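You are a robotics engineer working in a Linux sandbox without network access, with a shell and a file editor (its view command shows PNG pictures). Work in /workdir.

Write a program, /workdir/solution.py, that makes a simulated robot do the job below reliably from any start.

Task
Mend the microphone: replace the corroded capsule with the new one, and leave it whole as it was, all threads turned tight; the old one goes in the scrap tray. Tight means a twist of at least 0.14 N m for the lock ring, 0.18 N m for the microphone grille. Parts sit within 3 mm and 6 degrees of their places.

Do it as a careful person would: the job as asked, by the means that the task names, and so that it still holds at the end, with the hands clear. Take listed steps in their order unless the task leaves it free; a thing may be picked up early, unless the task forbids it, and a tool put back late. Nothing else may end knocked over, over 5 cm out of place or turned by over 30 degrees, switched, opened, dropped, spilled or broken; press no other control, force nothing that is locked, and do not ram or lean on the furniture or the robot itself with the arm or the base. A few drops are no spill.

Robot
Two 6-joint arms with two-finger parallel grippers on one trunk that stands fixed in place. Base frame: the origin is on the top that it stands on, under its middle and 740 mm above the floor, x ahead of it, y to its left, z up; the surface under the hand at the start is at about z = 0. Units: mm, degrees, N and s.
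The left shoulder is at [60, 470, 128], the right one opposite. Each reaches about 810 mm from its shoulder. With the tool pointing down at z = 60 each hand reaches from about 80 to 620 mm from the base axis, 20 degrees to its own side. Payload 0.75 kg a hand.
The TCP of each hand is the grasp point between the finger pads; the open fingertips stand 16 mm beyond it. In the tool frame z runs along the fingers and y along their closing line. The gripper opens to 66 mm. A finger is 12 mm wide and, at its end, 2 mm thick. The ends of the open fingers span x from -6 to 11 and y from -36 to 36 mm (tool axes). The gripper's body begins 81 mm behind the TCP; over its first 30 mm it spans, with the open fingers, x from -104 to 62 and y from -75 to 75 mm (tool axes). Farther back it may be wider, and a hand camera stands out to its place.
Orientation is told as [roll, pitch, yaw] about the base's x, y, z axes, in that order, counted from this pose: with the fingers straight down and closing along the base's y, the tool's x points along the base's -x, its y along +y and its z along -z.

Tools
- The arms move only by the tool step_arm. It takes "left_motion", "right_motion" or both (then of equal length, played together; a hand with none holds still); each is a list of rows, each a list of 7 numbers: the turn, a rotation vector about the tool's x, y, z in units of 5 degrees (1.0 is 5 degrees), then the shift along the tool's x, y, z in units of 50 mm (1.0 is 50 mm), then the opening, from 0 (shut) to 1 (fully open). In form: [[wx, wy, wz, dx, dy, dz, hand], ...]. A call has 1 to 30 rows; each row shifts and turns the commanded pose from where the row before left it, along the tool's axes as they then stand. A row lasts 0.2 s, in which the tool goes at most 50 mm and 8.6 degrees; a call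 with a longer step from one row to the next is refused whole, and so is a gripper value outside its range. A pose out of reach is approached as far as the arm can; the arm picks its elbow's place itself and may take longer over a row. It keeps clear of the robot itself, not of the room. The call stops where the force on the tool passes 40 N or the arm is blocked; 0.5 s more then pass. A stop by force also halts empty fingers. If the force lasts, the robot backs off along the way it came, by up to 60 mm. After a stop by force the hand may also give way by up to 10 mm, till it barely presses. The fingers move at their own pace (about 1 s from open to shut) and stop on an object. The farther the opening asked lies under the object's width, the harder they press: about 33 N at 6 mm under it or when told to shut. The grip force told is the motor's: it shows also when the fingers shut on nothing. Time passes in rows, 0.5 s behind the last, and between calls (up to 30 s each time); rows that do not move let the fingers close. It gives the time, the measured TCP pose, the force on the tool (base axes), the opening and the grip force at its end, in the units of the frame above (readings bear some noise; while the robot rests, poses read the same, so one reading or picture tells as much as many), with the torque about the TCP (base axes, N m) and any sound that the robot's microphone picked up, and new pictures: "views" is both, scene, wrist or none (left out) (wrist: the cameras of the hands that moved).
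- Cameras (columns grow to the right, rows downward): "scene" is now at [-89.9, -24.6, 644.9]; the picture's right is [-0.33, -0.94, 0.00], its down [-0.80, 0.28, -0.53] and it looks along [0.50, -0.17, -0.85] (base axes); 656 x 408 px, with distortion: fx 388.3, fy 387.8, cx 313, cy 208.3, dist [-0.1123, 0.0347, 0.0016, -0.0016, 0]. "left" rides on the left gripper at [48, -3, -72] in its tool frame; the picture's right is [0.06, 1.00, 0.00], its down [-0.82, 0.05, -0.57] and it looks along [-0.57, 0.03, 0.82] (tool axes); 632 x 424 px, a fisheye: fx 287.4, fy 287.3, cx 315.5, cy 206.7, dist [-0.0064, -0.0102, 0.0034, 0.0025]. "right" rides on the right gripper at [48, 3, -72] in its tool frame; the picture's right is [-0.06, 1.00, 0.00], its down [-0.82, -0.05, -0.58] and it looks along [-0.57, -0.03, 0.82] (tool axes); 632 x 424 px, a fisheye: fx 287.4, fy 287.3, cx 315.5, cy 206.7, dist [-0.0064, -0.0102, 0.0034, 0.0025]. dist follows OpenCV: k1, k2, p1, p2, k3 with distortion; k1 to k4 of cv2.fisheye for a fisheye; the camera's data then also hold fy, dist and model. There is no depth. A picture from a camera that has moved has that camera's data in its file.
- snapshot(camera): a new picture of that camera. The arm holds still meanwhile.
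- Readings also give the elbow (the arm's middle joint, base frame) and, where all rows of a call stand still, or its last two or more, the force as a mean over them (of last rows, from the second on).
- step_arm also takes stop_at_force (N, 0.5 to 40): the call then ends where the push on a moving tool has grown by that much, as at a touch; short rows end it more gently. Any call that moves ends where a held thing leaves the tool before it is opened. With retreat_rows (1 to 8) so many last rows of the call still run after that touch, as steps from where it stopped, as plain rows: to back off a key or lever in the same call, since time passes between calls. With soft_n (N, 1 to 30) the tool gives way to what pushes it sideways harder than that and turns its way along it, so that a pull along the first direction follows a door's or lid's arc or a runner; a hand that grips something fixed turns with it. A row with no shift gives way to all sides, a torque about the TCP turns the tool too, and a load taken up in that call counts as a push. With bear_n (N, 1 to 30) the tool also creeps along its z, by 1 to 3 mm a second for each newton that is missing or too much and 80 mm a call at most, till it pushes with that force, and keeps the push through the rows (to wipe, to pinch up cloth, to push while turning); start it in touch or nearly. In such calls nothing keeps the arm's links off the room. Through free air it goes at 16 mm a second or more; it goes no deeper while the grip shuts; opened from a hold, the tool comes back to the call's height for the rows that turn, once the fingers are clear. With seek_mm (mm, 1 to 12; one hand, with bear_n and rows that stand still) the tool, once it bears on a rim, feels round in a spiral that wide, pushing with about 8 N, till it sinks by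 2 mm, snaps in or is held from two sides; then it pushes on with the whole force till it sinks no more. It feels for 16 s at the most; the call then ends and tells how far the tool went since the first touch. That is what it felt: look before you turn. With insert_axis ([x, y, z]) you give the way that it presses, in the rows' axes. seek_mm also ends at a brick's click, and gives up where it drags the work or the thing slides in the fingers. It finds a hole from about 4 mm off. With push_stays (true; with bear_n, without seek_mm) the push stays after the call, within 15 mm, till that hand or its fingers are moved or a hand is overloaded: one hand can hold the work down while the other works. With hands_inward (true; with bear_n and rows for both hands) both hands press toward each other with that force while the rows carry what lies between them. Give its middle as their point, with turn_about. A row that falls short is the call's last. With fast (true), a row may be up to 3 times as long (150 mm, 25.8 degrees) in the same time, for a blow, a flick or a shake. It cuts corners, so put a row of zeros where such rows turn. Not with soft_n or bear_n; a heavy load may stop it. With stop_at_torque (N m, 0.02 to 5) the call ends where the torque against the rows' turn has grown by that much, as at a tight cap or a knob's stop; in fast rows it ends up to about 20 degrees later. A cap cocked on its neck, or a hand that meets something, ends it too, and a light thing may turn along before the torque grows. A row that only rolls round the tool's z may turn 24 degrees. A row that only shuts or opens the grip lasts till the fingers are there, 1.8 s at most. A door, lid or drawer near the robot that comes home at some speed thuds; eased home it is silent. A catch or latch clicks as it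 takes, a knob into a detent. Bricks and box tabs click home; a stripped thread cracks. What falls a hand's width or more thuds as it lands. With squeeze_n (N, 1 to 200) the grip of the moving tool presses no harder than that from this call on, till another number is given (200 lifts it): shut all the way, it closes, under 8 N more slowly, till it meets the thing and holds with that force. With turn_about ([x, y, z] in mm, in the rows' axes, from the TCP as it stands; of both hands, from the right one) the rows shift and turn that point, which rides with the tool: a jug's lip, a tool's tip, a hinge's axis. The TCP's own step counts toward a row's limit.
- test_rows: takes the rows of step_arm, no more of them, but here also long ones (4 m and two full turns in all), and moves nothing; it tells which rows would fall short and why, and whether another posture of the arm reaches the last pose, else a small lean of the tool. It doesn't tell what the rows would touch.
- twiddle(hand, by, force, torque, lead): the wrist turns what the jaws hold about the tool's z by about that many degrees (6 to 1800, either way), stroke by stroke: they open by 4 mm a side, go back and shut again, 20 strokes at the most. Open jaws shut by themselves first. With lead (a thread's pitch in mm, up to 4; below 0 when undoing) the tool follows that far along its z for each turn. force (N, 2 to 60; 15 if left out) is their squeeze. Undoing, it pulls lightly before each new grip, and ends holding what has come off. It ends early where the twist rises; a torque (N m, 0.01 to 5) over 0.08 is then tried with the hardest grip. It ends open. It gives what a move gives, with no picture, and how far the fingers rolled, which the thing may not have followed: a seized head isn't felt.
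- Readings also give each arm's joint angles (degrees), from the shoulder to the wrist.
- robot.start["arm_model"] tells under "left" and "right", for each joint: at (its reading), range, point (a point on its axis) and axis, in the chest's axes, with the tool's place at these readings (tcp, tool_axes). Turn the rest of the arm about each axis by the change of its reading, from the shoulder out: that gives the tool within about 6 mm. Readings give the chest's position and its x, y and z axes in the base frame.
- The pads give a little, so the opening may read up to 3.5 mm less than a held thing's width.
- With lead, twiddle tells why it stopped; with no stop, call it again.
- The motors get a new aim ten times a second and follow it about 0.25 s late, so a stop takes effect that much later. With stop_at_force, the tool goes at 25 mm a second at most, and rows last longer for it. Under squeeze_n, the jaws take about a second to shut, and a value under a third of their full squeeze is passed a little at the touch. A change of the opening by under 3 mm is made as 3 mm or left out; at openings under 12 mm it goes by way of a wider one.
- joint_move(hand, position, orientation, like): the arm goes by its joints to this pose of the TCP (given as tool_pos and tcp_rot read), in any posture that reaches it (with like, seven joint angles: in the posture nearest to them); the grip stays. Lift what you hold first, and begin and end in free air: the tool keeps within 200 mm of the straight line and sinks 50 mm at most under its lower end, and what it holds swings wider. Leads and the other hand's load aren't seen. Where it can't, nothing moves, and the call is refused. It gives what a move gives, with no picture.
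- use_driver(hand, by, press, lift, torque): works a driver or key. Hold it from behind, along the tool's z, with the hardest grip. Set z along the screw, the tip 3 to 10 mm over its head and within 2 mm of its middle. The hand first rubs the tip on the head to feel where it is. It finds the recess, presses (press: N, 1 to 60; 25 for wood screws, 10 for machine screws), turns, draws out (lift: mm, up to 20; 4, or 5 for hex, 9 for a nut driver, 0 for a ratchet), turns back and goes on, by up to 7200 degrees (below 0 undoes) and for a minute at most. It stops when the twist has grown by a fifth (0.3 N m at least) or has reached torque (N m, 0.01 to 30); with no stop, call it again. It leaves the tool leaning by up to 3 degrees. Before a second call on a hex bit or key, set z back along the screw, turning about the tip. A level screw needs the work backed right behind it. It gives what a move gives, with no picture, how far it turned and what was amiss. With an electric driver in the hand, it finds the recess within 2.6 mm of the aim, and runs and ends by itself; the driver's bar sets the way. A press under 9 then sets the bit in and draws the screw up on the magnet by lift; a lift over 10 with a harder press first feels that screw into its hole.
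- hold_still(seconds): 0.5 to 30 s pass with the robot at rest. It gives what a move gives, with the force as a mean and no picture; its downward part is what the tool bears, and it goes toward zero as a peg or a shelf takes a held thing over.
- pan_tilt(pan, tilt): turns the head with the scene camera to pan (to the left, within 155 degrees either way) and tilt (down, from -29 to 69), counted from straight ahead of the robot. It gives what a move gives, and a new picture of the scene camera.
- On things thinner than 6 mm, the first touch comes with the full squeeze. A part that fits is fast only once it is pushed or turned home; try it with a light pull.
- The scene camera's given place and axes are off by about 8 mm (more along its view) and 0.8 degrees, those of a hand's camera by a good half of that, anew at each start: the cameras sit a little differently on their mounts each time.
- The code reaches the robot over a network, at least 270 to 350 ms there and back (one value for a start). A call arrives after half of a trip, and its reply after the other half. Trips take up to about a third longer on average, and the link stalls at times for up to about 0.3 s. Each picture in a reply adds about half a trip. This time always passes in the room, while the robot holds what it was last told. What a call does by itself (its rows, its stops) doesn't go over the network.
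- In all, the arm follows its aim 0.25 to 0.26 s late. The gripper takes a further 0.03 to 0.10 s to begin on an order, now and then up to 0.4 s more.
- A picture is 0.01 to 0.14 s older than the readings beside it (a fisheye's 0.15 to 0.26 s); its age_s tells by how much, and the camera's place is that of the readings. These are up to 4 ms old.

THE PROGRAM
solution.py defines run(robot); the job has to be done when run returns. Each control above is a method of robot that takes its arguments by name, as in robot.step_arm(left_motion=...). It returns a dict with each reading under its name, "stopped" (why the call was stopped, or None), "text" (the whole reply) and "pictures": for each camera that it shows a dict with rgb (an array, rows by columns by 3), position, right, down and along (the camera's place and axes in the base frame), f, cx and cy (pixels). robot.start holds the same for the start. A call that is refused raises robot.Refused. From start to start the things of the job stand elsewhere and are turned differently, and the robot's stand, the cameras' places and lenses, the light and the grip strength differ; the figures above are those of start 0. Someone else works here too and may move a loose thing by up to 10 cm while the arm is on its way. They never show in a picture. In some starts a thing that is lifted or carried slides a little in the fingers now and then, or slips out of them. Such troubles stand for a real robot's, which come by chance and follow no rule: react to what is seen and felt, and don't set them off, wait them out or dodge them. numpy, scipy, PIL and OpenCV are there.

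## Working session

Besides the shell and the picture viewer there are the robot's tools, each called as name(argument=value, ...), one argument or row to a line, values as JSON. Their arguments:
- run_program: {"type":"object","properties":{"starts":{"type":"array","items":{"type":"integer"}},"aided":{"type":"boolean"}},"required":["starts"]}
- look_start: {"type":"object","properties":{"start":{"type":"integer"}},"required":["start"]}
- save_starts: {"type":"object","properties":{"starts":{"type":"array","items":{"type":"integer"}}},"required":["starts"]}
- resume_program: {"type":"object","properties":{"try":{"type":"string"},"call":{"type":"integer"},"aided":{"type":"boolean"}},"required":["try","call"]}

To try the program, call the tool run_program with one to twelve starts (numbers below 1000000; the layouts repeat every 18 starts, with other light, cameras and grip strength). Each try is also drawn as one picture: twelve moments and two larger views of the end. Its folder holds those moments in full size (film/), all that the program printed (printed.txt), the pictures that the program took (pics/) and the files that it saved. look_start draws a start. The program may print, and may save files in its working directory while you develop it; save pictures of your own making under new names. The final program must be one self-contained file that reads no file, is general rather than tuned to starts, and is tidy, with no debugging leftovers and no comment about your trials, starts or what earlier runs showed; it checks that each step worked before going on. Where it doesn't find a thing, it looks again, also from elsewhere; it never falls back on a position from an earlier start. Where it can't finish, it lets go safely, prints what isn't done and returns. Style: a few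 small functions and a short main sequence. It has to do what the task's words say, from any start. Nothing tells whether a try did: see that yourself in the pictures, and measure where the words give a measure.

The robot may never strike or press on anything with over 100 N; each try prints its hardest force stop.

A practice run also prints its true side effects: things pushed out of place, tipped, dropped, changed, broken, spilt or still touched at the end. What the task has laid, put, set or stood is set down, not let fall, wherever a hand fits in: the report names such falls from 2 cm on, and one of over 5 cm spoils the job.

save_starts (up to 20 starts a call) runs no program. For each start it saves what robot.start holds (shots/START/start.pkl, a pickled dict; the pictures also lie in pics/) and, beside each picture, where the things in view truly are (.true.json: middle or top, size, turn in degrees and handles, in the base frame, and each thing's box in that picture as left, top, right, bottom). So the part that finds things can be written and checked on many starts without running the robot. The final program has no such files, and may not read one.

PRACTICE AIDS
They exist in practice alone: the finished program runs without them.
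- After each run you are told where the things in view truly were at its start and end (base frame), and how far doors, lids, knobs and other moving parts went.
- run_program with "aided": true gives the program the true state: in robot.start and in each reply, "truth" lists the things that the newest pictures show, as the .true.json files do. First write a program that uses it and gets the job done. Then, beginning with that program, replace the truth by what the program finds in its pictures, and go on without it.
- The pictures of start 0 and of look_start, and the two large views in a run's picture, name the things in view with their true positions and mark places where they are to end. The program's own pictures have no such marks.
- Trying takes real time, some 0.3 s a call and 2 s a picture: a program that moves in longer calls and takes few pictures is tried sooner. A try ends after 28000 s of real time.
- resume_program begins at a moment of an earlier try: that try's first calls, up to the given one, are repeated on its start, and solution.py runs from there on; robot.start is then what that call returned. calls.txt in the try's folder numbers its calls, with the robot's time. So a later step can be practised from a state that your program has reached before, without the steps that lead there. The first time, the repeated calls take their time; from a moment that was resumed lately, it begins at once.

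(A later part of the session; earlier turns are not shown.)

```bash
cd /workdir; cat src/c_calibration.py src/d_vision.py
```

```text
# ---------------------------------------------------------------- calibration on the bench's grain

def tints(view):
    """Log red over green, log green over blue and log brightness of each pixel."""
    logs = np.log(blur(view.rgb.astype(np.float32), 0.8) + 4)
    return np.dstack([logs[..., 0] - logs[..., 1], logs[..., 1] - logs[..., 2], logs.mean(2)])


def wood_tint(tint):
    a, b, light = np.moveaxis(tint, -1, 0)
    return np.median(tint[(a > 0.05) & (a < 0.5) & (b > 0.25) & (b < 0.95) & (light > 3.7)], axis=0)


def grain_marks(view):
    """Marks in the wood's grain as seen from above: places, descriptors and directions."""
    tint = tints(view)
    off = tint - wood_tint(tint)
    wood = ((abs(off[..., 0]) < 0.09) & (abs(off[..., 1]) < 0.16) & (off[..., 2] > -0.7)).astype(np.uint8)
    wood = cv2.erode(cv2.morphologyEx(wood, cv2.MORPH_OPEN, np.ones((7, 7))), np.ones((5, 5)))
    grid = level_grid(-60, 450, -380, 380, 0)
    light, mask = cv2.split(view.sample(np.dstack([np.log(view.rgb.sum(2) + 10.0), wood]).astype(np.float32), grid))
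    mask = ((mask > 0.99) & (unit(view.place - grid)[..., 2] > 0.4)).astype(np.float32)

    def mean(image, sigma):
        return blur(image * mask, sigma) / (blur(mask, sigma) + 1e-6)

    grain = (mean(light, 1) - mean(light, 4)) * mask
    grain = np.clip(128 + 45 * grain / (np.sqrt(mean(grain ** 2, 12)) + 1e-3), 15, 240).astype(np.uint8)
    finder = cv2.SIFT_create(2500, contrastThreshold=0.02, edgeThreshold=20)
    marks, looks = finder.detectAndCompute(grain, cv2.erode(mask.astype(np.uint8), np.ones((7, 7))))
    places = np.array([[m.pt[1], m.pt[0], 0] for m in marks]).reshape(-1, 3) + grid[0, 0]
    return places, looks, np.array([m.angle for m in marks])


def shared_marks(first, second):
    """Places of the marks that two views have in common."""
    (a, a_looks, a_angles), (b, b_looks, b_angles) = first, second
    none = np.zeros((0, 3)), np.zeros((0, 3))
    if min(len(a), len(b)) < 50:
        return none
    gap = (a_looks ** 2).sum(1)[:, None] + (b_looks ** 2).sum(1) - 2 * a_looks @ b_looks.T
    near = cKDTree(a).sparse_distance_matrix(cKDTree(b), 65, output_type="ndarray")
    near = near[abs((a_angles[near["i"]] - b_angles[near["j"]] + 180) % 360 - 180) < 30]
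    cost = np.full(gap.shape, 1e9, np.float32)
    cost[near["i"], near["j"]] = gap[near["i"], near["j"]]
    best, two = cost.argmin(1), np.partition(cost, 1, axis=1)
    clear = (two[:, 0] < 0.64 * two[:, 1]) & (two[:, 1] < 1e9)
    a, b = a[clear], b[best[clear]]
    if len(a) < 25:
        return none
    agree = cv2.findHomography(a[:, :2].copy(), b[:, :2].copy(), cv2.RANSAC, 2.0, maxIters=4000)[1].ravel() > 0
    return (a[agree], b[agree]) if agree.sum() >= 20 else none


def fingertip_corners(views):
    """Pixels of the two open fingertips' near corners, which stay put while all else changes."""
    light = np.percentile([v.rgb.max(2) for v in views], 70, axis=0).astype(np.float32)
    light = cv2.resize(light, None, fx=4, fy=4, interpolation=cv2.INTER_CUBIC)
    corners = []
    for side, guess in zip((-1, 1), views[0].pixels(views[0].in_hand(FINGERTIPS))):
        left, top = np.maximum(4 * (guess - 75), 0).astype(int)
        patch = light[top:top + 600, left:left + 600]
        dark = patch < np.mean(np.percentile(patch, [3, 55]))
        outline = max(cv2.findContours(dark.astype(np.uint8), cv2.RETR_EXTERNAL, cv2.CHAIN_APPROX_NONE)[0], key=cv2.contourArea)
        outline = (outline[:, 0] + [left, top] + 0.5) / 4 - 0.5
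        tip = outline[np.argmin(outline @ [0.6 * side, 1])]
        reach, inner = np.linalg.norm(outline - tip, axis=1), (outline - tip) @ [side, -0.6] < 0
        lines = [cv2.fitLine(outline[part].astype(np.float32), cv2.DIST_HUBER, 0, 0.01, 0.01).ravel()
                 for part in (inner & (reach > 3) & (reach < 17), ~inner & (reach > 6) & (reach < 35))]
        along = np.linalg.solve(np.c_[lines[0][:2], -lines[1][:2]], lines[1][2:] - lines[0][2:])[0]
        corners.append(lines[0][2:] + along * lines[0][:2])
    return np.array(corners)


def calibrate(arms, views):
    """Find each arm's joint offsets and camera mount from how the grain lines up between views."""
    marks = [grain_marks(v) for v in views]
    pairs = []
    for i in range(len(views)):
        for j in range(i):
            a, b = shared_marks(marks[i], marks[j])
            keep = np.linspace(0, len(a) - 1, min(len(a), 50)).astype(int)
            pairs += [(i, j, *(unit(x - views[n].place) @ views[n].axes for n, x in ((i, a[k]), (j, b[k])))) for k in keep]
    first, second, first_rays, second_rays = map(np.array, zip(*pairs))
    own = [[v for v in views if v.arm is arm] for arm in arms]
    tips = [(vs[0], fingertip_corners(vs)) for vs in own]
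    mounts = [arm.mount for arm in arms]
    spread = np.tile([1.0, 0.5, 0.5, 2.5, 1.0, 2.5, 4, 4, 4, 0.4, 0.4, 0.4], len(arms))

    def apply(x):
        for arm, (place, axes), part in zip(arms, mounts, x.reshape(-1, 12)):
            arm.offsets, arm.mount = part[:6], (place + part[6:9], turn(part[9:]) @ axes)
        for view in views:
            view.arm.place_camera(view)

    def misses(x):
        apply(x)
        places, axes = np.array([v.place for v in views]), np.array([v.axes for v in views])
        sights = [(places[n], np.einsum("kij,kj->ki", axes[n], rays)) for n, rays in ((first, first_rays), (second, second_rays))]
        out = []
        for (eye, ray), (other_eye, other_ray) in (sights, sights[::-1]):
            out.append(unit(eye - ray * (eye[:, 2] / ray[:, 2])[:, None] - other_eye) - other_ray)
        return np.r_[200 * np.ravel(out), np.ravel([v.pixels(v.in_hand(FINGERTIPS)) - seen for v, seen in tips]), x / spread]

    x = np.zeros(len(spread))
    for scale in (3.0, 0.5):
        x = least_squares(misses, x, loss="cauchy", f_scale=scale, x_scale=spread, max_nfev=25).x
    return np.median(abs(misses(x)[:-len(x)])), len(pairs)


# ---------------------------------------------------------------- finding things

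WOOD, MAT, GREY, BRASS, ORANGE, RED, DARK, UNSEEN = range(8)
TINTS = np.array([(0, 0), (-0.41, -0.17), (-0.19, -0.33), (0.02, 0.7), (0.37, 0.26), (0.62, -0.27)], np.float32)
BENCH = level_grid(0, 400, -400, 400, 0, 4.0)
FOOT = [([(62, 2), (62, 10)], GREY)]


def colours(view):
    """Each pixel's colour class, judged against the bench's wood."""
    if not hasattr(view, "classes"):
        off = tints(view) - view.arm.wood
        view.classes = np.argmin([((off[..., :2] - tint) ** 2).sum(2) for tint in TINTS], axis=0).astype(np.uint8)
        view.classes[(view.classes == GREY) & (off[..., 2] < -0.9) | (view.classes < GREY) & (off[..., 2] < -1.45)] = DARK
    return view.classes


def colours_at(view, points):
    uv = view.pixels(points).astype(np.float32)
    return cv2.remap(colours(view), uv[..., 0], uv[..., 1], cv2.INTER_NEAREST, borderValue=UNSEEN)


def share(views, colour, z):
    """For each cell of the bench at a height, the share of the views that show a colour there."""
    seen = np.array([colours_at(view, BENCH + UP * z) for view in views])
    return ((seen == colour).sum(0) / ((seen < DARK).sum(0) + 0.1 * len(views))).astype(np.float32)


def disc_mean(image, radius):
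    size = 2 * round(radius / 4) + 1
    disc = cv2.getStructuringElement(cv2.MORPH_ELLIPSE, (size, size)).astype(np.float32)
    return cv2.filter2D(image, -1, disc / disc.sum())


def blobs(views, colour, radius, z, count=1):
    """The places where a patch of a colour and size stands out most, with how well it does."""
    image = share(views, colour, z)
    score = 2 * disc_mean(image, radius) - disc_mean(image, 1.4 * radius + 4) - disc_mean(image, 2 * radius + 4)
    score[(apart(BENCH, 0) < 75) | (apart(abs(BENCH), np.array([60, 470, 0])) < 170)] = -9
    found = []
    for _ in range(count):
        cell = np.unravel_index(score.argmax(), score.shape)
        found.append((BENCH[cell].copy(), score[cell]))
        score[apart(BENCH, BENCH[cell]) < 2 * radius] = -9
    return found


def frame_of(axis):
    side = unit(np.cross(axis, UP if abs(axis[2]) < 0.7 else [1.0, 0, 0]))
    return np.c_[side, np.cross(axis, side), axis]


def circle(radius, z, count):
    angles = np.linspace(0, 2 * np.pi, count, endpoint=False)
    return np.c_[radius * np.cos(angles), radius * np.sin(angles), np.full(count, z)]


def skin_of(profile):
    """Patches of a round thing's surface: their places, normals as long as their areas, and colours."""
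    places, normals, paints = [], [], []
    for (r0, z0, _), (r1, z1, colour) in zip([(0, 0, None)] + profile, profile):
        count = int(np.hypot(r1 - r0, z1 - z0) / 4) + 1 if colour is not None else 0
        for t in (np.arange(count) + 0.5) / count:
            radius = r0 + t * (r1 - r0)
            places.append(circle(radius, z0 + t * (z1 - z0), 20))
            normals.append(circle(z1 - z0, r0 - r1, 20) * radius / count)
            paints += [colour] * 20
    return np.vstack(places), np.vstack(normals), np.array(paints)


def likeness(views, skin, feet, axis):
    """How well the colours in the views agree with a thing at each of some places, 1 at best."""
    places, normals, paints = skin
    axes, total, area = frame_of(axis), 0.0, 0.0
    for view in views:
        weight = normals @ axes.T @ unit(view.place - feet[0])
        front = weight > 0
        seen = colours_at(view, feet[:, None] + places[front] @ axes.T)
        agree = np.where(seen == paints[front], 1.0, np.where(seen < DARK, -0.3, 0.0))
        total, area = total + agree @ weight[front], area + np.linalg.norm(normals, axis=1).sum() / 4
    return total / area


def variants(middle, axis):
    return [(middle, turn(UP * angle) @ axis) for angle in ((0,) if axis[2] else (0, -8, 8, -16, 16))]


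def best_pose(views, part, poses, reach, step):
    """The likeliest of some (middle, axis) poses, each shifted about on a grid: likeness, middle and axis."""
    shifts, tried = level_grid(-reach, reach + 0.1, -reach, reach + 0.1, 0, step).reshape(-1, 3), []
    for middle, axis in poses:
        score = likeness(views, part.skin, middle + shifts - axis * part.height / 2, axis)
        tried.append((score.max(), middle + shifts[score.argmax()], axis))
    return max(tried, key=lambda entry: entry[0])


def rest_pose(views, part, near, floors):
    """How a part rests near a place, standing or lying on one of some floors: likeness, foot and axis."""
    found = []
    for axes, rise in (([UP], part.height / 2), ([-UP], part.height / 2), (circle(1, 0, 12), part.radius - 1)):
        poses = [(level(near, floor + rise), axis) for axis in axes for floor in floors]
        _, middle, axis = best_pose(views, part, poses, 15, 3)
        score, middle, axis = best_pose(views, part, variants(middle, axis), 3, 1)
        found.append((score, middle - axis * part.height / 2, axis))
    crisp = np.median([fit_round([view], part.marks, found[0][1], reaches=(5, 3, 2))[0] for view in views])
    dbg('   rest', part.name, 'crisp', round(crisp, 2), [(round(float(s), 2), f, a) for s, f, a in found])  # dbg
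    return found[0] if crisp > part.crisp + 0.15 else max(found, key=lambda entry: entry[0])


def outline(view, shape, foot, axes):
    """A round thing's outline: points in the thing's own axes, their pixels and outward normals."""
    skin = np.vstack([circle(r, z, 90) for r, z, *_ in shape])
    pixels = view.pixels(foot + skin @ axes.T)
    ring = cv2.convexHull(pixels.astype(np.float32), returnPoints=False).ravel()
    ring = np.r_[ring, ring[0]]
    way = np.r_[0, np.cumsum(np.linalg.norm(np.diff(pixels[ring], axis=0), axis=1))]
    stations = np.linspace(0, way[-1], 120, endpoint=False)
    points = np.array([np.interp(stations, way, skin[ring, k]) for k in range(3)]).T
    pixels = view.pixels(foot + points @ axes.T)
    ahead = np.roll(pixels, -1, 0) - np.roll(pixels, 1, 0) + 1e-9
    return points, pixels, unit(ahead[:, ::-1] * [1, -1])


def edge_offsets(view, colour, pixels, normals, reach):
    """How far along each normal the edge of a colour (or any edge) lies, and whether one shows there."""
    steps = np.arange(-reach - 3, reach + 3.1, 0.5)
    uv = (pixels[:, None] + steps[:, None] * normals[:, None]).astype(np.float32)
    rgb, inside = (cv2.remap(x.astype(np.float32), uv[..., 0], uv[..., 1], cv2.INTER_LINEAR)
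                   for x in (view.rgb, np.isin(colours(view), [GREY, DARK] if colour == GREY else colour)))
    slope = np.linalg.norm(rgb[:, 8:-4] - rgb[:, 4:-8], axis=2)
    change = 1 if colour is None else np.clip(inside[:, :-12] - inside[:, 12:], 0, 1)
    score = slope * change * ((uv > 0) & (uv < view.rgb.shape[1::-1])).all((1, 2))[:, None]
    best = score.argmax(1)
    weight = np.clip(slope - 0.6 * slope[np.arange(len(best)), best][:, None], 0, None)
    weight = weight * (abs(np.arange(slope.shape[1]) - best[:, None]) <= 3)
    return weight @ steps[6:-6] / (weight.sum(1) + 1e-9), score.max(1) > 12


def fit_round(views, marks, foot, axis=UP, ways=np.eye(6)[:2], reaches=(10, 5, 3, 2)):
    """Shift and tip a round thing in some ways till its marks, each a shape and a colour, meet the edges seen."""
    axes = frame_of(axis)

    def moved(x):
        step = x @ ways
        return foot + step[:3], turn(step[3:]) @ axes

    for reach in reaches:
        edges = []
        for view, (shape, colour) in product(views, marks):
            points, pixels, normals = outline(view, shape, foot, axes)
            offsets, found = edge_offsets(view, colour, pixels, normals, reach)
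            edges.append((view, points[found], (pixels + normals * offsets[:, None])[found], normals[found]))

        def misses(x):
            at, facing = moved(x)
            gaps = [((view.pixels(at + points @ facing.T) - seen) * normals).sum(1) for view, points, seen, normals in edges]
            return np.concatenate(gaps + [0.05 * x])

        fit = least_squares(misses, np.zeros(len(ways)), loss="cauchy", f_scale=reach / 4)
        foot, axes = moved(fit.x)
    return (abs(fit.fun[:-len(ways)]) < 1).sum() / (120 * len(edges)), foot, axes[:, 2]


@dataclass(eq=False)
class Part:
    """A round part: how it looks, how it is held, where it belongs and where it is."""
    name: str
    colour: int
    profile: list           # radius, height and colour, from its foot to its top
    marks: list             # shapes whose edges are measured, each with its colour
    alike: float            # least likeness and least share of edges at which it counts as seen
    crisp: float
    hold: float             # height of the TCP over its foot
    width: float            # what the jaws read on it
    squeeze: float
    seat: float             # height of its foot in the microphone
    leeway: float           # from this far above its seat it slides home by itself
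    soft: bool = False
    pitch: float = 0.0
    twist: float = 0.0
    flat: int = 0           # angle between the flats round its side

    def __post_init__(self):
        self.skin, self.marks = skin_of(self.profile), self.marks or [(self.profile, self.colour)]
        self.radius, self.height = max(r for r, *_ in self.profile), self.profile[-1][1]
        self.foot, self.axis, self.mounted, self.known = None, UP, True, False
        self.holder = self.grasp = None

    def give(self):
        """How much less than its width the jaws may read on it."""
        return 9 if self.soft else 4.5

    def middle(self):
        return self.foot + self.axis * self.height / 2


def capsule(name, colour):
    profile = [(7, 0, DARK), (13, 11, DARK), (13, 14, colour), (11, 36, colour), (9, 36.5, colour), (0, 36.5, GREY)]
    return Part(name, colour, profile, [([(9, 36.5)], GREY)], alike=0.1, crisp=0.5, hold=37, width=20.8, squeeze=20, seat=109, leeway=8)


def make_parts():
    dome = [(r, z, GREY) for r, z in [(24, 0), (26.3, 12), (26.3, 45), (24.4, 58), (20, 64), (9, 67), (0, 68)]]
    sock = [(r, z, ORANGE) for r, z in [(18.1, 0), (18.1, 21.5), (14.1, 29.5), (0, 29.5)]]
    band = [(14, 0, None), (19, 0, GREY), (19, 15, GREY), (11.8, 15, GREY)]
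    return (Part("grille", GREY, dome, [], alike=0.35, crisp=0.25, hold=34, width=49.7, squeeze=20, seat=100, leeway=15,
                 pitch=1.5, twist=0.18, flat=30),
            Part("foam sock", ORANGE, sock, [], alike=0.5, crisp=0.5, hold=25, width=33, squeeze=1, seat=126, leeway=10, soft=True),
            Part("lock ring", GREY, band, [([(18.7, 15)], None), ([(11.8, 15)], None)], alike=0.75, crisp=0.5, hold=19, width=35.2,
                 squeeze=25, seat=111.5, leeway=19, pitch=1.0, twist=0.14, flat=45),
            capsule("old capsule", ORANGE), capsule("new capsule", BRASS))
```

```bash
cd /workdir; cat src/e_bench.py
```

```text
# ---------------------------------------------------------------- what is where

SURVEY = [(200, 220, 280, -90, 0, 0), (250, 170, 230, -20, -15, 0), (280, 170, 240, -165, -10, 0),
          (300, 290, 140, -130, 0, 0), (130, 290, 130, -70, -10, 0), (170, 200, 250, -90, -35, 0),
          (200, 190, 230, -90, 0, 25), (220, 250, 220, -90, 20, -25), (220, 230, 260, -120, -15, -20)]
REST = (230, 330, 260, -70, 0, 0)
MAT_TOP, HOLDER_FLOOR, TRAY_FLOOR, SOCKET_TOP = 8.5, 11.0, 4.0, 120.0


class Unfinished(Exception):
    """The job can't be brought to its end."""


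class Bench:
    """The arms, and what they have seen of the things on the bench."""

    def __init__(self, robot):
        self.link = Link(robot)
        self.arms = [Arm(self.link, side) for side in ("left", "right")]
        self.parts = make_parts()
        self.mic = self.tray = None
        self.in_doubt = True

    def play_both(self, rows, **options):
        count = max(1, *map(len, rows))
        rows = [own + [[0.0] * 6 + [arm.opening]] * (count - len(own)) for arm, own in zip(self.arms, rows)]
        for first in range(0, count, 30):
            reply = self.link.call("step_arm", left_motion=rows[0][first:first + 30], right_motion=rows[1][first:first + 30], **options)
            if reply["stopped"]:
                for arm in self.arms:
                    arm.aim = arm.read_pose()
                break
        return reply

    def pose_both(self, x, y, z, yaw, lean, sway):
        goals = [arm.solve(np.array([x, y * arm.sign, z], float), pointing(yaw * arm.sign, lean, sway * arm.sign)) for arm in self.arms]
        self.play_both([arm.rows_to(goal) for arm, goal in zip(self.arms, goals)])

    def survey(self, poses):
        """Pictures from both hands at some mirrored poses."""
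        views = []
        for pose in poses:
            self.pose_both(*pose)
            reply = self.play_both([[], []], views="wrist")
            views += [arm.view(reply) for arm in self.arms]
        self.pose_both(*REST)
        return views

    def start(self):
        views = self.survey(SURVEY)
        dbg('calibration', calibrate(self.arms, views))  # dbg
        for arm in self.arms:
            arm.wood = np.median([wood_tint(tints(view)) for view in views if view.arm is arm], axis=0)
        wood, mat = (4 * cv2.distanceTransform((share(views, colour, z) > 0.5).astype(np.uint8), cv2.DIST_L2, 5)
                     for colour, z in ((WOOD, 0), (MAT, MAT_TOP)))
        self.room, self.floor = np.maximum(wood, mat), np.where(mat > wood, MAT_TOP, 0.0)
        self.parts[-1].foot, self.parts[-1].mounted = blobs(views, BRASS, 12, 22)[0][0], False
        self.place_fixtures(views)
        if self.in_doubt:
            self.look_again([(x + 60, y - 20, z + 30, *angles) for x, y, z, *angles in SURVEY[:3]])
        if self.mic is None or self.tray is None:
            raise Unfinished("the microphone or the scrap tray can't be found")

    def place_fixtures(self, views):
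        (mic, mic_score), (tray, tray_score) = blobs(views, GREY, 62, 8)[0], blobs(views, RED, 58, 12)[0]
        dbg('fixtures', mic, mic_score, tray, tray_score)  # dbg
        self.mic = mic if mic_score > 0.5 else self.mic
        self.tray = tray if tray_score > 0.35 else self.tray
        self.in_doubt = mic_score <= 0.5 or tray_score <= 0.35

    def use(self, arm):
        """Send the other arm out of the way."""
        for other in self.arms:
            p = np.array([REST[0], REST[1] * other.sign, REST[2]], float)
            if other is not arm and np.linalg.norm(other.pose()[0] - p) > 30:
                other.travel(p, pointing(REST[3] * other.sign))

    def nearest_arms(self, p):
        return sorted(self.arms, key=lambda arm: apart(arm.points[0], p))

    def in_tray(self, p):
        return apart(p, self.tray) < 48

    def floors(self, p):
        """The heights that a thing near a place may rest on."""
        mat = float((self.floor[apart(BENCH, p) < 45] > 0).mean())
        return [TRAY_FLOOR] if self.in_tray(p) else [0] * (mat < 0.6) + [MAT_TOP, HOLDER_FLOOR] * (mat > 0.05)

    def mic_top(self):
        return max([SOCKET_TOP] + [part.seat + part.height + 4 * part.pitch for part in self.parts if part.mounted])

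    def obstacles(self, but):
        """Upright cylinders that a hand has to keep clear of: place, radius and top."""
        loose = [(part.middle(), max(part.radius, part.height / 2), part.middle()[2] + part.height / 2 + 5)
                 for part in self.parts if part is not but and not part.mounted]
        return loose + [(np.zeros(3), 40, 900), (self.mic, 27, self.mic_top()), (self.mic, 55, 14), (self.tray, 65, 30)]

    def clearance(self, part, place, points):
        """The gap between the points of a hand that works on a part at some place and everything else."""
        return min(np.maximum(apart(points, at) - radius, points[:, 2] - top).min()
                   for at, radius, top in self.obstacles(part) if apart(at, place) > max(15, radius - 17))

    def free_spots(self, arm, part, near):
        """Bare, roomy places within an arm's easy reach, those near to a point first."""
        cost = apart(BENCH, near) + 20 * np.clip(44 - self.room, 0, None) + np.clip(60 - self.room, 0, None)
        cost += 20 * np.clip(abs(apart(BENCH, arm.points[0]) - 370) - 120, 0, None) + 20 * np.clip(abs(BENCH[..., 0] - 195) - 105, 0, None)
        for at, radius, top in self.obstacles(part):
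            cost += 10 * np.clip(radius + (120 if top > 100 else 65) - apart(BENCH, at), 0, None)
        worst = cost.min() + 400
        while cost.min() < worst:
            cell = np.unravel_index(cost.argmin(), cost.shape)
            cost[apart(BENCH, BENCH[cell]) < 45] = np.inf
            yield level(BENCH[cell], self.floor[cell])

    def sight_mic(self, view, reaches=(6, 3, 2)):
        quality, foot, _ = fit_round([view], FOOT, self.mic, reaches=reaches)
        dbg('   mic', foot[:2], 'moved', (foot - self.mic)[:2], round(quality, 2))  # dbg
        if quality < 0.3:
            self.in_doubt = True
            raise Setback("the microphone isn't where it was")
        self.mic = foot

    def sight_mounted(self, view, part):
        """Check that a part is on the microphone; True if it is down on its seat."""
        self.sight_mic(view, (12, 6, 3, 2))
        part.foot, part.axis, part.mounted = level(self.mic, part.seat), UP, True
        ways = np.c_[[unit(np.cross(UP, part.foot - view.place)), UP], np.zeros((2, 3))]
        for rise in (0, 8, 16):
            quality, foot, _ = fit_round([view], part.marks, part.foot + UP * rise, ways=ways, reaches=(6, 3, 2))
            score = likeness([view], part.skin, foot[None], UP)[0]
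            dbg('   mounted', part.name, rise, 'likeness', round(score, 2), 'edges', round(quality, 2), foot - part.foot)  # dbg
            true = quality > 0.8 * part.crisp and apart(foot, self.mic) < 3
            if score > part.alike and (true or part.soft):
                return true and foot[2] < part.seat + 4
        part.mounted = part.known = False
        raise Setback(f"the {part.name} isn't on the microphone")

    def sight_part(self, view, part):
        """Measure a loose part from above."""
        score, middle, axis = best_pose([view], part, variants(part.middle(), part.axis), 14, 1.4)
        quality, foot = 1.0, middle - axis * part.height / 2
        dbg('   part', part.name, 'likeness', round(score, 2), foot, axis, 'moved', (foot - part.foot)[:2])  # dbg
        if axis[2] > 0:
            quality, foot, _ = fit_round([view], part.marks, foot, reaches=(5, 3, 2))
            dbg('      edges', round(quality, 2), foot)  # dbg
        if score < 0.12 or quality < part.crisp:
            part.known = False
            raise Setback(f"the {part.name} isn't where it was")
        part.foot, part.axis = foot, axis

    def inspect(self, part, near):
        """Look at a place from three sides; True if the part rests there."""
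        arm, views = self.nearest_arms(near)[0], []
        self.use(arm)
        for z in (125, SAFE):
            p = level(near, z)
            clear = [axes for axes in (arm.down(p, twist) for twist in range(-120, 121, 20))
                     if self.clearance(part, near, p + hand_points(66) @ axes.T) > 15 and arm.solve(level(p, SAFE), axes) is not None]
            if len(clear) > 4:
                break
        for axes in clear[::max((len(clear) - 1) // 2, 1)][:3]:
            arm.travel(p, axes)
            views.append(arm.look())
        if not views:
            return False
        score, foot, axis = rest_pose(views, part, near, self.floors(near))
        dbg('   inspect', part.name, near, '->', round(score, 2), foot, axis)  # dbg
        if score > max(0.15, 0.6 * part.alike):
            part.foot, part.axis, part.mounted, part.known = foot, axis, False, True
        return part.known

    def look_again(self, poses):
        """Lift the hands and survey the bench, where things may have been moved."""
        for arm in self.arms:
            arm.rise(SAFE)
        self.use(None)
        views = self.survey(poses)
        self.place_fixtures(views)
        return views

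    def search(self, part):
        """Find a part anew, on the bench or on the microphone."""
        for poses in (SURVEY[:3], SURVEY):
            views = self.look_again(poses)
            others = np.array([at for at, *_ in self.obstacles(part)[:-1]])
            for near, score in blobs(views, part.colour, part.radius, part.height / 2, 8):
                dbg('   blob', near, score)  # dbg
                if score > 0.1 and apart(others, near).min() > 35 and self.inspect(part, near):
                    return
            arm = self.nearest_arms(self.mic)[0]
            self.use(arm)
            arm.travel(level(self.mic, part.seat + part.hold + HOVER), arm.down(self.mic, 0))
            with suppress(Setback):
                return self.sight_mounted(arm.look(), part)
        raise Unfinished(f"the {part.name} can't be found")
```

```bash
cd /workdir; cat src/f_job.py
```

```text
# ---------------------------------------------------------------- taking and putting

def hand_points(opening):
    """Points on the outside of a hand, in its tool's axes."""
    fingers = [(x, side * (opening / 2 + 3 + 35 * t), 16 - 97 * t)
               for t in np.linspace(0, 1, 6) for x in (-6 - 10 * t, 11 + 10 * t) for side in (-1, 1)]
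    body = [(x, y, z) for x in np.linspace(-104, 62, 8) for y in np.linspace(-75, 75, 7) for z in (-81, -120)
            if np.hypot(x, y) < 112]
    return np.vstack([fingers, body, [(70, 0, -65)], circle(45, -170, 8), circle(45, -220, 8)])


class Grasp(NamedTuple):
    """A held part's foot and axis in the tool's axes, and what the jaws read on it."""
    foot: np.ndarray
    axis: np.ndarray
    width: float


def slanted(part, slant):
    """The grasp round a part's side in which its top leans toward the camera by an angle."""
    axis = np.array([np.sin(np.radians(slant)), 0, -np.cos(np.radians(slant))])
    return Grasp([0, 0, 9] - axis * (part.hold - 9), axis, part.width)


def grasps(part, before, after):
    """Grasps, best first, that serve to bring a part from one tilt to another."""
    for extra, sign in product((0, -15, -30, -45, 30, 45) if before == after else (0,), (1, -1) if before == 90 else (1,)):
        yield slanted(part, sign * ((before + after) / 2 + extra))
    if before == after == 90 and part.height < 50:
        yield from (Grasp(np.array([0, -sign * part.height / 2, 9]), np.array([0, sign, 0.0]), part.height - 2) for sign in (1, -1))


def hand_for(bench, arm, part, grasp, foot, axis, like=None):
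    """The easiest hand pose that has a held part at a place."""
    middle, options = foot + axis * part.height / 2, []
    steep = 0.97 if part.pitch and apart(foot, bench.mic) < 20 else 0.55
    for spin in range(0, 360, 10):
        axes = frame_of(axis) @ turn(UP * spin) @ frame_of(grasp.axis).T
        if axes[2, 2] < -steep and abs(axes[2, 1]) < (part.radius - 8) / 35:
            p = foot - axes @ grasp.foot
            gap = bench.clearance(part, middle, p + hand_points(grasp.width + 18) @ axes.T)
            away = np.linalg.norm(turn_of((arm.down(p, 0) if like is None else like).T @ axes))
            if gap > 3:
                options.append((away + (10 * max(0, 20 - gap) + 100 * abs(axes[2, 1])) * (like is None), p, axes))
    for _, p, axes in sorted(options, key=lambda option: option[0]):
        if all(arm.solve(at, axes, 36 if like is None else 22) is not None for at in (p, level(p, max(SAFE, p[2] + HOVER)))):
            return p, axes
    raise Setback(f"no hand pose suits the {part.name}")


def suits(bench, arm, part, grasp, foot, axis):
    with suppress(Setback):
        return hand_for(bench, arm, part, grasp, foot, axis)


def rests(bench, arm, part, spots, tilt):
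    """Ways to set a part down at some spots: upright, or else so that it can be righted from there."""
    for spot in spots:
        if tilt == 0:
            yield spot, UP
        elif tilt == 180 and suits(bench, arm, part, slanted(part, 135), spot + UP * part.height, -UP):
            yield spot + UP * part.height, -UP
        for heading in (0, 30, -30, 60, -60, 90, -90) * (tilt == 90):
            axis = turn(UP * (arm.bearing(spot) + heading)) @ [-1.0, 0, 0]
            foot = spot + UP * part.radius - axis * part.height / 2
            if suits(bench, arm, part, slanted(part, 45), foot, axis):
                yield foot, axis


def carries(bench, part, goal):
    """Carries that bring a part toward standing at a goal, best first: arm, grasp and the places it may go to."""
    arms = [part.holder] if part.holder else bench.nearest_arms(part.foot)
    tilt = 90 - 90 * round(part.axis[2])
    if not tilt and not part.holder:
        yield from ((arm, slanted(part, slant), [(goal, UP)]) for slant in (0, -15, -30, -45) for arm in arms)
    for after, arm in product(sorted({max(tilt - 90, 0), tilt}), arms):
        for taker in [arm] if tilt else bench.nearest_arms(goal):
            spots = list(bench.free_spots(taker, part, part.foot))
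            for grasp in [part.grasp] if part.holder else grasps(part, tilt, after):
                yield arm, grasp, rests(bench, arm, part, spots, after)


def plan_carry(bench, part, goal):
    for arm, grasp, places in carries(bench, part, goal):
        if part.holder or suits(bench, arm, part, grasp, part.foot, part.axis):
            for foot, axis in places:
                if suits(bench, arm, part, grasp, foot, axis):
                    return arm, grasp, foot, axis
    raise Unfinished(f"no hand can get at the {part.name}")


def hover(p, axes, at_mic):
    """The place to look from before a hand goes down; a slanted one draws back to see the microphone's foot."""
    return p + UP * HOVER - level(axes[:, 2], 0) * (p[2] + HOVER) * at_mic


def close_on(arm, part, squeeze):
    """Shut the fingers on a part; gives how much wider than its grasp they stay."""
    excess = arm.grip(0, squeeze_n=squeeze) - part.grasp.width
    show(arm, 'closed on ' + part.name)  # dbg
    if not -part.give() < excess < 5:
        raise Setback(f"the fingers missed the {part.name}")
    return excess


def grip_true(arm, part):
    """Grip a part across two of its flats and without squashing it, if a few tries allow."""
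    flat = part.flat * (part.grasp.axis[2] < -0.99)
    for _ in range(3):
        if -3 < close_on(arm, part, part.squeeze) < (1 if flat else 5):
            return
        arm.grip(part.grasp.width + 12)
        arm.roll(-np.copysign(flat / 4, arm.twist()))
    close_on(arm, part, part.squeeze)


def pick(bench, arm, part, grasp):
    """Take a part from the bench or off the microphone."""
    p, axes = hand_for(bench, arm, part, grasp, part.foot, part.axis)
    arm.opening, part.grasp, part.known = min(1.0, (grasp.width + 20) / 66), grasp, False
    arm.travel(hover(p, axes, part.mounted), axes)
    (bench.sight_mounted if part.mounted else bench.sight_part)(arm.look(), part)
    p, axes = hand_for(bench, arm, part, grasp, part.foot, part.axis, like=axes)
    half = part.height / 2 if part.axis[2] else part.radius
    p[2] += max(0, part.middle()[2] - half + 2.5 - (p + hand_points(grasp.width) @ axes.T)[:, 2].min())
    arm.settle(level(p, part.middle()[2] + half + 22), axes, 2.0)
    if not arm.descend(p, axes, 16.0):
        raise Setback(f"the hand met something on its way to the {part.name}")
    if part.mounted and part.pitch:
        unscrew(bench, arm, part)
    else:
        arm.settle(p, axes, 0.8, 8)
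        grip_true(arm, part)
        p, axes = arm.pose()
        foot = axes.T @ (part.foot - p)
        axis = axes.T @ part.axis
        foot[1], axis[1] = grasp.foot[1], grasp.axis[1]
        part.grasp = Grasp(foot, unit(axis), grasp.width)
    part.holder = arm
    if part.mounted:
        part.mounted = False
        arm.rise(bench.mic_top() + 6 + part.hold, 14.0)


def sight_held(view, part):
    """Check that a part is still in the fingers, and measure a ring that has slid in them."""
    (p, axes), grasp = view.tool, part.grasp
    if part.holder.width() < grasp.width - part.give() - 1:
        part.foot, part.holder = level(p, 0), None
        raise Setback(f"the {part.name} slipped out")
    ways = np.r_[np.c_[axes.T, np.zeros((3, 3))], [[0, 0, 0, *axes[:, 1]]]]
    quality, foot, axis = fit_round([view], part.marks, view.in_hand(grasp.foot), axes @ grasp.axis, ways, (12, 6, 3, 2))
    foot, axis = axes.T @ (foot - p), axes.T @ axis
    dbg('   in hand', part.name, round(quality, 2), 'shift', foot - grasp.foot, 'pitch', np.degrees(np.arcsin(np.cross(grasp.axis, axis)[1])).round(1), truth_in_hand(view, part))  # dbg
    if len(part.marks) > 1 and quality > 0.65:
        part.grasp = Grasp(foot, axis, grasp.width)


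def lower(arm, p, axes):
    """Ease a held part down, wiggling it where it catches; gives how far above its place it stays."""
    for _ in range(3):
        with suppress(Setback):
            if arm.descend(p + UP * 2, axes, 10.0):
                arm.move(p - UP / 2, axes, 4.0)
        show(arm, f'lowered {arm.pose()[0][2] - p[2]:.1f}')  # dbg
        if arm.pose()[0][2] < p[2] + 6:
            break
        arm.roll(12, step=6)
        arm.roll(-12, step=6)
    return arm.pose()[0][2] - p[2]


def hook_on(bench, arm, part, axes):
    """Hook a soft sock over the capsule's edge, swing it upright and let it slide down between the fingers."""
    for aside, above, lean in ((5, 9, 18), (5, -1, 18), (-2, -2.5, 10), (-1, -7, 0)):
        leant = turn(axes[:, 1] * -lean) @ axes
        p = level(bench.mic, bench.mic_top() + above) + np.cross(UP, axes[:, 1]) * aside - leant @ part.grasp.foot
        if above > 0:
            arm.settle(p, leant, 0.6, 10)
        else:
            with suppress(Setback):
                arm.move(p, leant, 3.0)
                arm.learn_sag()
    show(arm, 'hooked')  # dbg
    arm.grip(part.width + 6)


def smooth_down(bench, part):
    """Pinch the sock and stroke it down, from another side each time, till it is seen to sit."""
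    arm, p = bench.nearest_arms(bench.mic)[0], level(bench.mic, part.seat + part.hold)
    bench.use(arm)
    for twist in (90, 0, 45, -45):
        axes, arm.opening = arm.down(p, twist), 1.0
        arm.travel(p + UP * HOVER, axes)
        arm.settle(p + UP * 38, axes, 2.0)
        arm.settle(p + UP * 10, axes, 1.0)
        arm.grip(0, squeeze_n=part.squeeze)
        with suppress(Setback):
            arm.move(p, axes, 3.0)
        show(arm, 'stroked')  # dbg
        arm.grip(part.width + 6)
        arm.grip(66)
        arm.rise(p[2] + HOVER)
        if bench.sight_mounted(arm.look(), part):
            return True
    return False


def put(bench, part, foot, axis):
    """Set a held part down, on the microphone or elsewhere, and see that it is there."""
    arm, on_mic = part.holder, apart(foot, bench.mic) < 20
    p, axes = hand_for(bench, arm, part, part.grasp, foot, axis)
    arm.travel(hover(p, axes, on_mic), axes)
    view = arm.look()
    sight_held(view, part)
    if on_mic:
        bench.sight_mic(view, (12, 6, 3, 2))
        foot = level(bench.mic, foot[2])
    p, axes = hand_for(bench, arm, part, part.grasp, foot, axis, like=axes)
    if on_mic and part.soft:
        hook_on(bench, arm, part, axes)
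    else:
        arm.settle(p + UP * (bench.mic_top() + 7 - foot[2] if on_mic else 12), axes, 0.6 if on_mic else 3.0, 10)
        show(arm, 'entry')  # dbg
        if lower(arm, p, axes) > (part.leeway if on_mic else 15):
            bench.room[apart(BENCH, foot) < 30], bench.in_doubt = 0, not on_mic
            raise Setback(f"the {part.name} doesn't go down")
    arm.grip(part.grasp.width + 20)
    part.foot, part.axis, part.mounted, part.holder = foot, axis, on_mic, None
    if on_mic and part.pitch:
        screw(bench, arm, part)
    arm.rise(p[2] + HOVER)
    if on_mic and axes[2, 2] > -0.97:
        arm.move(hover(p, axes, on_mic), axes, 25.0)
    if not on_mic:
        bench.sight_part(arm.look(), part)
    elif not (smooth_down(bench, part) if part.soft else bench.sight_mounted(arm.look(), part)):
        raise Setback(f"the {part.name} isn't seated")
    part.known = True


# ---------------------------------------------------------------- threads

def regrip(bench, arm, part, rise, back, squeeze):
    """Let go, roll back by as many whole flats as an angle holds, and take the part again at its very middle."""
    arm.grip(part.width + 17)
    arm.roll(int(back / part.flat) * part.flat)
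    bench.sight_mic(arm.look())
    arm.settle(level(bench.mic, part.seat + rise + part.hold), arm.down(bench.mic), 0.6, 12)
    close_on(arm, part, squeeze)


def unscrew(bench, arm, part):
    """Undo a part stroke by stroke till it lifts off and the microphone stays standing."""
    for stroke in range(8):
        regrip(bench, arm, part, min(stroke, 3) * part.pitch, -168 - arm.twist(), LIGHT if stroke else part.squeeze)
        if stroke == 0:
            arm.roll(50, step=10)
        arm.roll(166 - arm.twist(), step=16, squeeze_n=LIGHT)
        show(arm, 'unscrewed')  # dbg
        if stroke >= 3:
            close_on(arm, part, part.squeeze)
            p, axes = level(bench.mic, arm.pose()[0][2]), arm.down(bench.mic)
            arm.move(p + UP * 14, axes, 4.0)
            raised = fit_round([arm.look()], FOOT, bench.mic, ways=np.eye(6)[:3])[1][2]
            show(arm, f'pulled, foot at {raised:.1f}')  # dbg
            if raised < 2.5:
                arm.learn_sag()
                return
            arm.move(p, axes, 4.0)
    raise Unfinished(f"the {part.name} doesn't come off")


def tighten(bench, arm, part, idle):
    """Turn on in small steps with a firm grip; True if the twist shows the thread to be tight."""
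    regrip(bench, arm, part, 0, 90 * (arm.twist() < -135), part.squeeze)
    for _ in range(9):
        arm.roll(-3)
        twist = arm.read("ft_torque")[2] - idle
        show(arm, f'tighten {twist:.2f}')  # dbg
        if twist > part.twist + 0.18:
            break
    return twist > part.twist + 0.1


def screw(bench, arm, part):
    """Run a part down its thread with a light grip, then make it tight; one that binds early is not forced."""
    turned, idle = 0.0, []
    arm.settle(level(part.foot, part.foot[2] + part.hold), arm.down(bench.mic), 2.5)
    for _ in range(9):
        late = turned > 700
        regrip(bench, arm, part, max(3 - turned / 330, 0) * part.pitch, 168 - arm.twist(), MEDIUM if late else LIGHT)
        before = arm.twist()
        stopped = arm.roll(-162 - before, -part.pitch - 1.5, step=8 if late else 12, stop_at_torque=0.12 if late else 0.2)["stopped"]
        turned += before - arm.twist()
        show(arm, f'screwed {turned:.0f}')  # dbg
        if not stopped:
            idle.append(arm.read("ft_torque")[2])
        elif turned > 800 and tighten(bench, arm, part, np.median(idle or [0.1])):
            arm.grip(part.width + 17)
            return
    raise Setback(f"the {part.name} doesn't run down its thread")


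# ---------------------------------------------------------------- the job

def locate(bench, part):
    """Make sure of where a part is, with empty hands open; what isn't known is looked for."""
    if part.holder:
        with suppress(Setback):
            sight_held(part.holder.look(), part)
    for arm in bench.arms:
        if arm is not part.holder and arm.opening * 66 < part.width:
            arm.grip(part.width + 20)
        if apart(arm.pose()[0], bench.mic) < 30:
            arm.rise(SAFE, 14.0)
    if bench.in_doubt:
        bench.look_again(SURVEY[:3])
    if not (part.mounted or part.known or part.holder or apart(part.foot, bench.mic) > 40 and bench.inspect(part, part.foot)):
        bench.search(part)
    if part.mounted:
        part.foot = level(bench.mic, part.seat)


def bring(bench, part, goal, there):
    """Carry a part toward the place that goal() gives till it is seen to be there(), looking anew after each setback."""
    setback = None
    for _ in range(14):
        try:
            locate(bench, part)
            if part.known and there():
                return
            arm, grasp, foot, axis = plan_carry(bench, part, goal())
            dbg('CARRY', part.name, arm.side, 'end' if abs(grasp.axis[1]) > 0.5 else round(np.degrees(np.arctan2(grasp.axis[0], -grasp.axis[2]))), part.foot, part.axis, '->', foot, axis)  # dbg
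            if not part.holder:
                bench.use(arm)
                pick(bench, arm, part, grasp)
            put(bench, part, foot, axis)
        except Setback as error:
            setback = error
            dbg('SETBACK', setback)  # dbg
            for arm in bench.arms: show(arm, 'setback')  # dbg
    raise Unfinished(f"the {part.name} can't be brought to its place: {setback}")


def park(bench, part):
    bring(bench, part, lambda: next(bench.free_spots(bench.nearest_arms(bench.mic)[0], part, bench.mic)), lambda: not part.mounted)


def scrap(bench, part):
    bring(bench, part, lambda: level(bench.tray, TRAY_FLOOR), lambda: bench.in_tray(part.middle()))


def mount(bench, part):
    bring(bench, part, lambda: level(bench.mic, part.seat + 3.2 * part.pitch), lambda: part.mounted)


def withdraw(bench):
    """Set down what is still held, and take the hands away."""
    for part in bench.parts:
        if part.holder:
            with suppress(Unfinished):
                park(bench, part)
    for arm in bench.arms:
        with suppress(Setback):
            arm.grip(66)
            arm.rise(SAFE)
    with suppress(Setback):
        bench.use(None)


def run(robot):
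    bench = Bench(robot)
    grille, foam, ring, old, new = bench.parts
    try:
        bench.start()
        for part in (grille, foam, ring):
            park(bench, part)
        scrap(bench, old)
        for part in (new, ring, foam, grille):
            mount(bench, part)
        bench.in_doubt, old.known = True, False
        scrap(bench, old)
        print("Done: the new capsule is in, both threads are tight and the old capsule is in the scrap tray.")
    except (Unfinished, Setback, robot.Refused) as reason:
        print("Not done:", reason)
    withdraw(bench)
```

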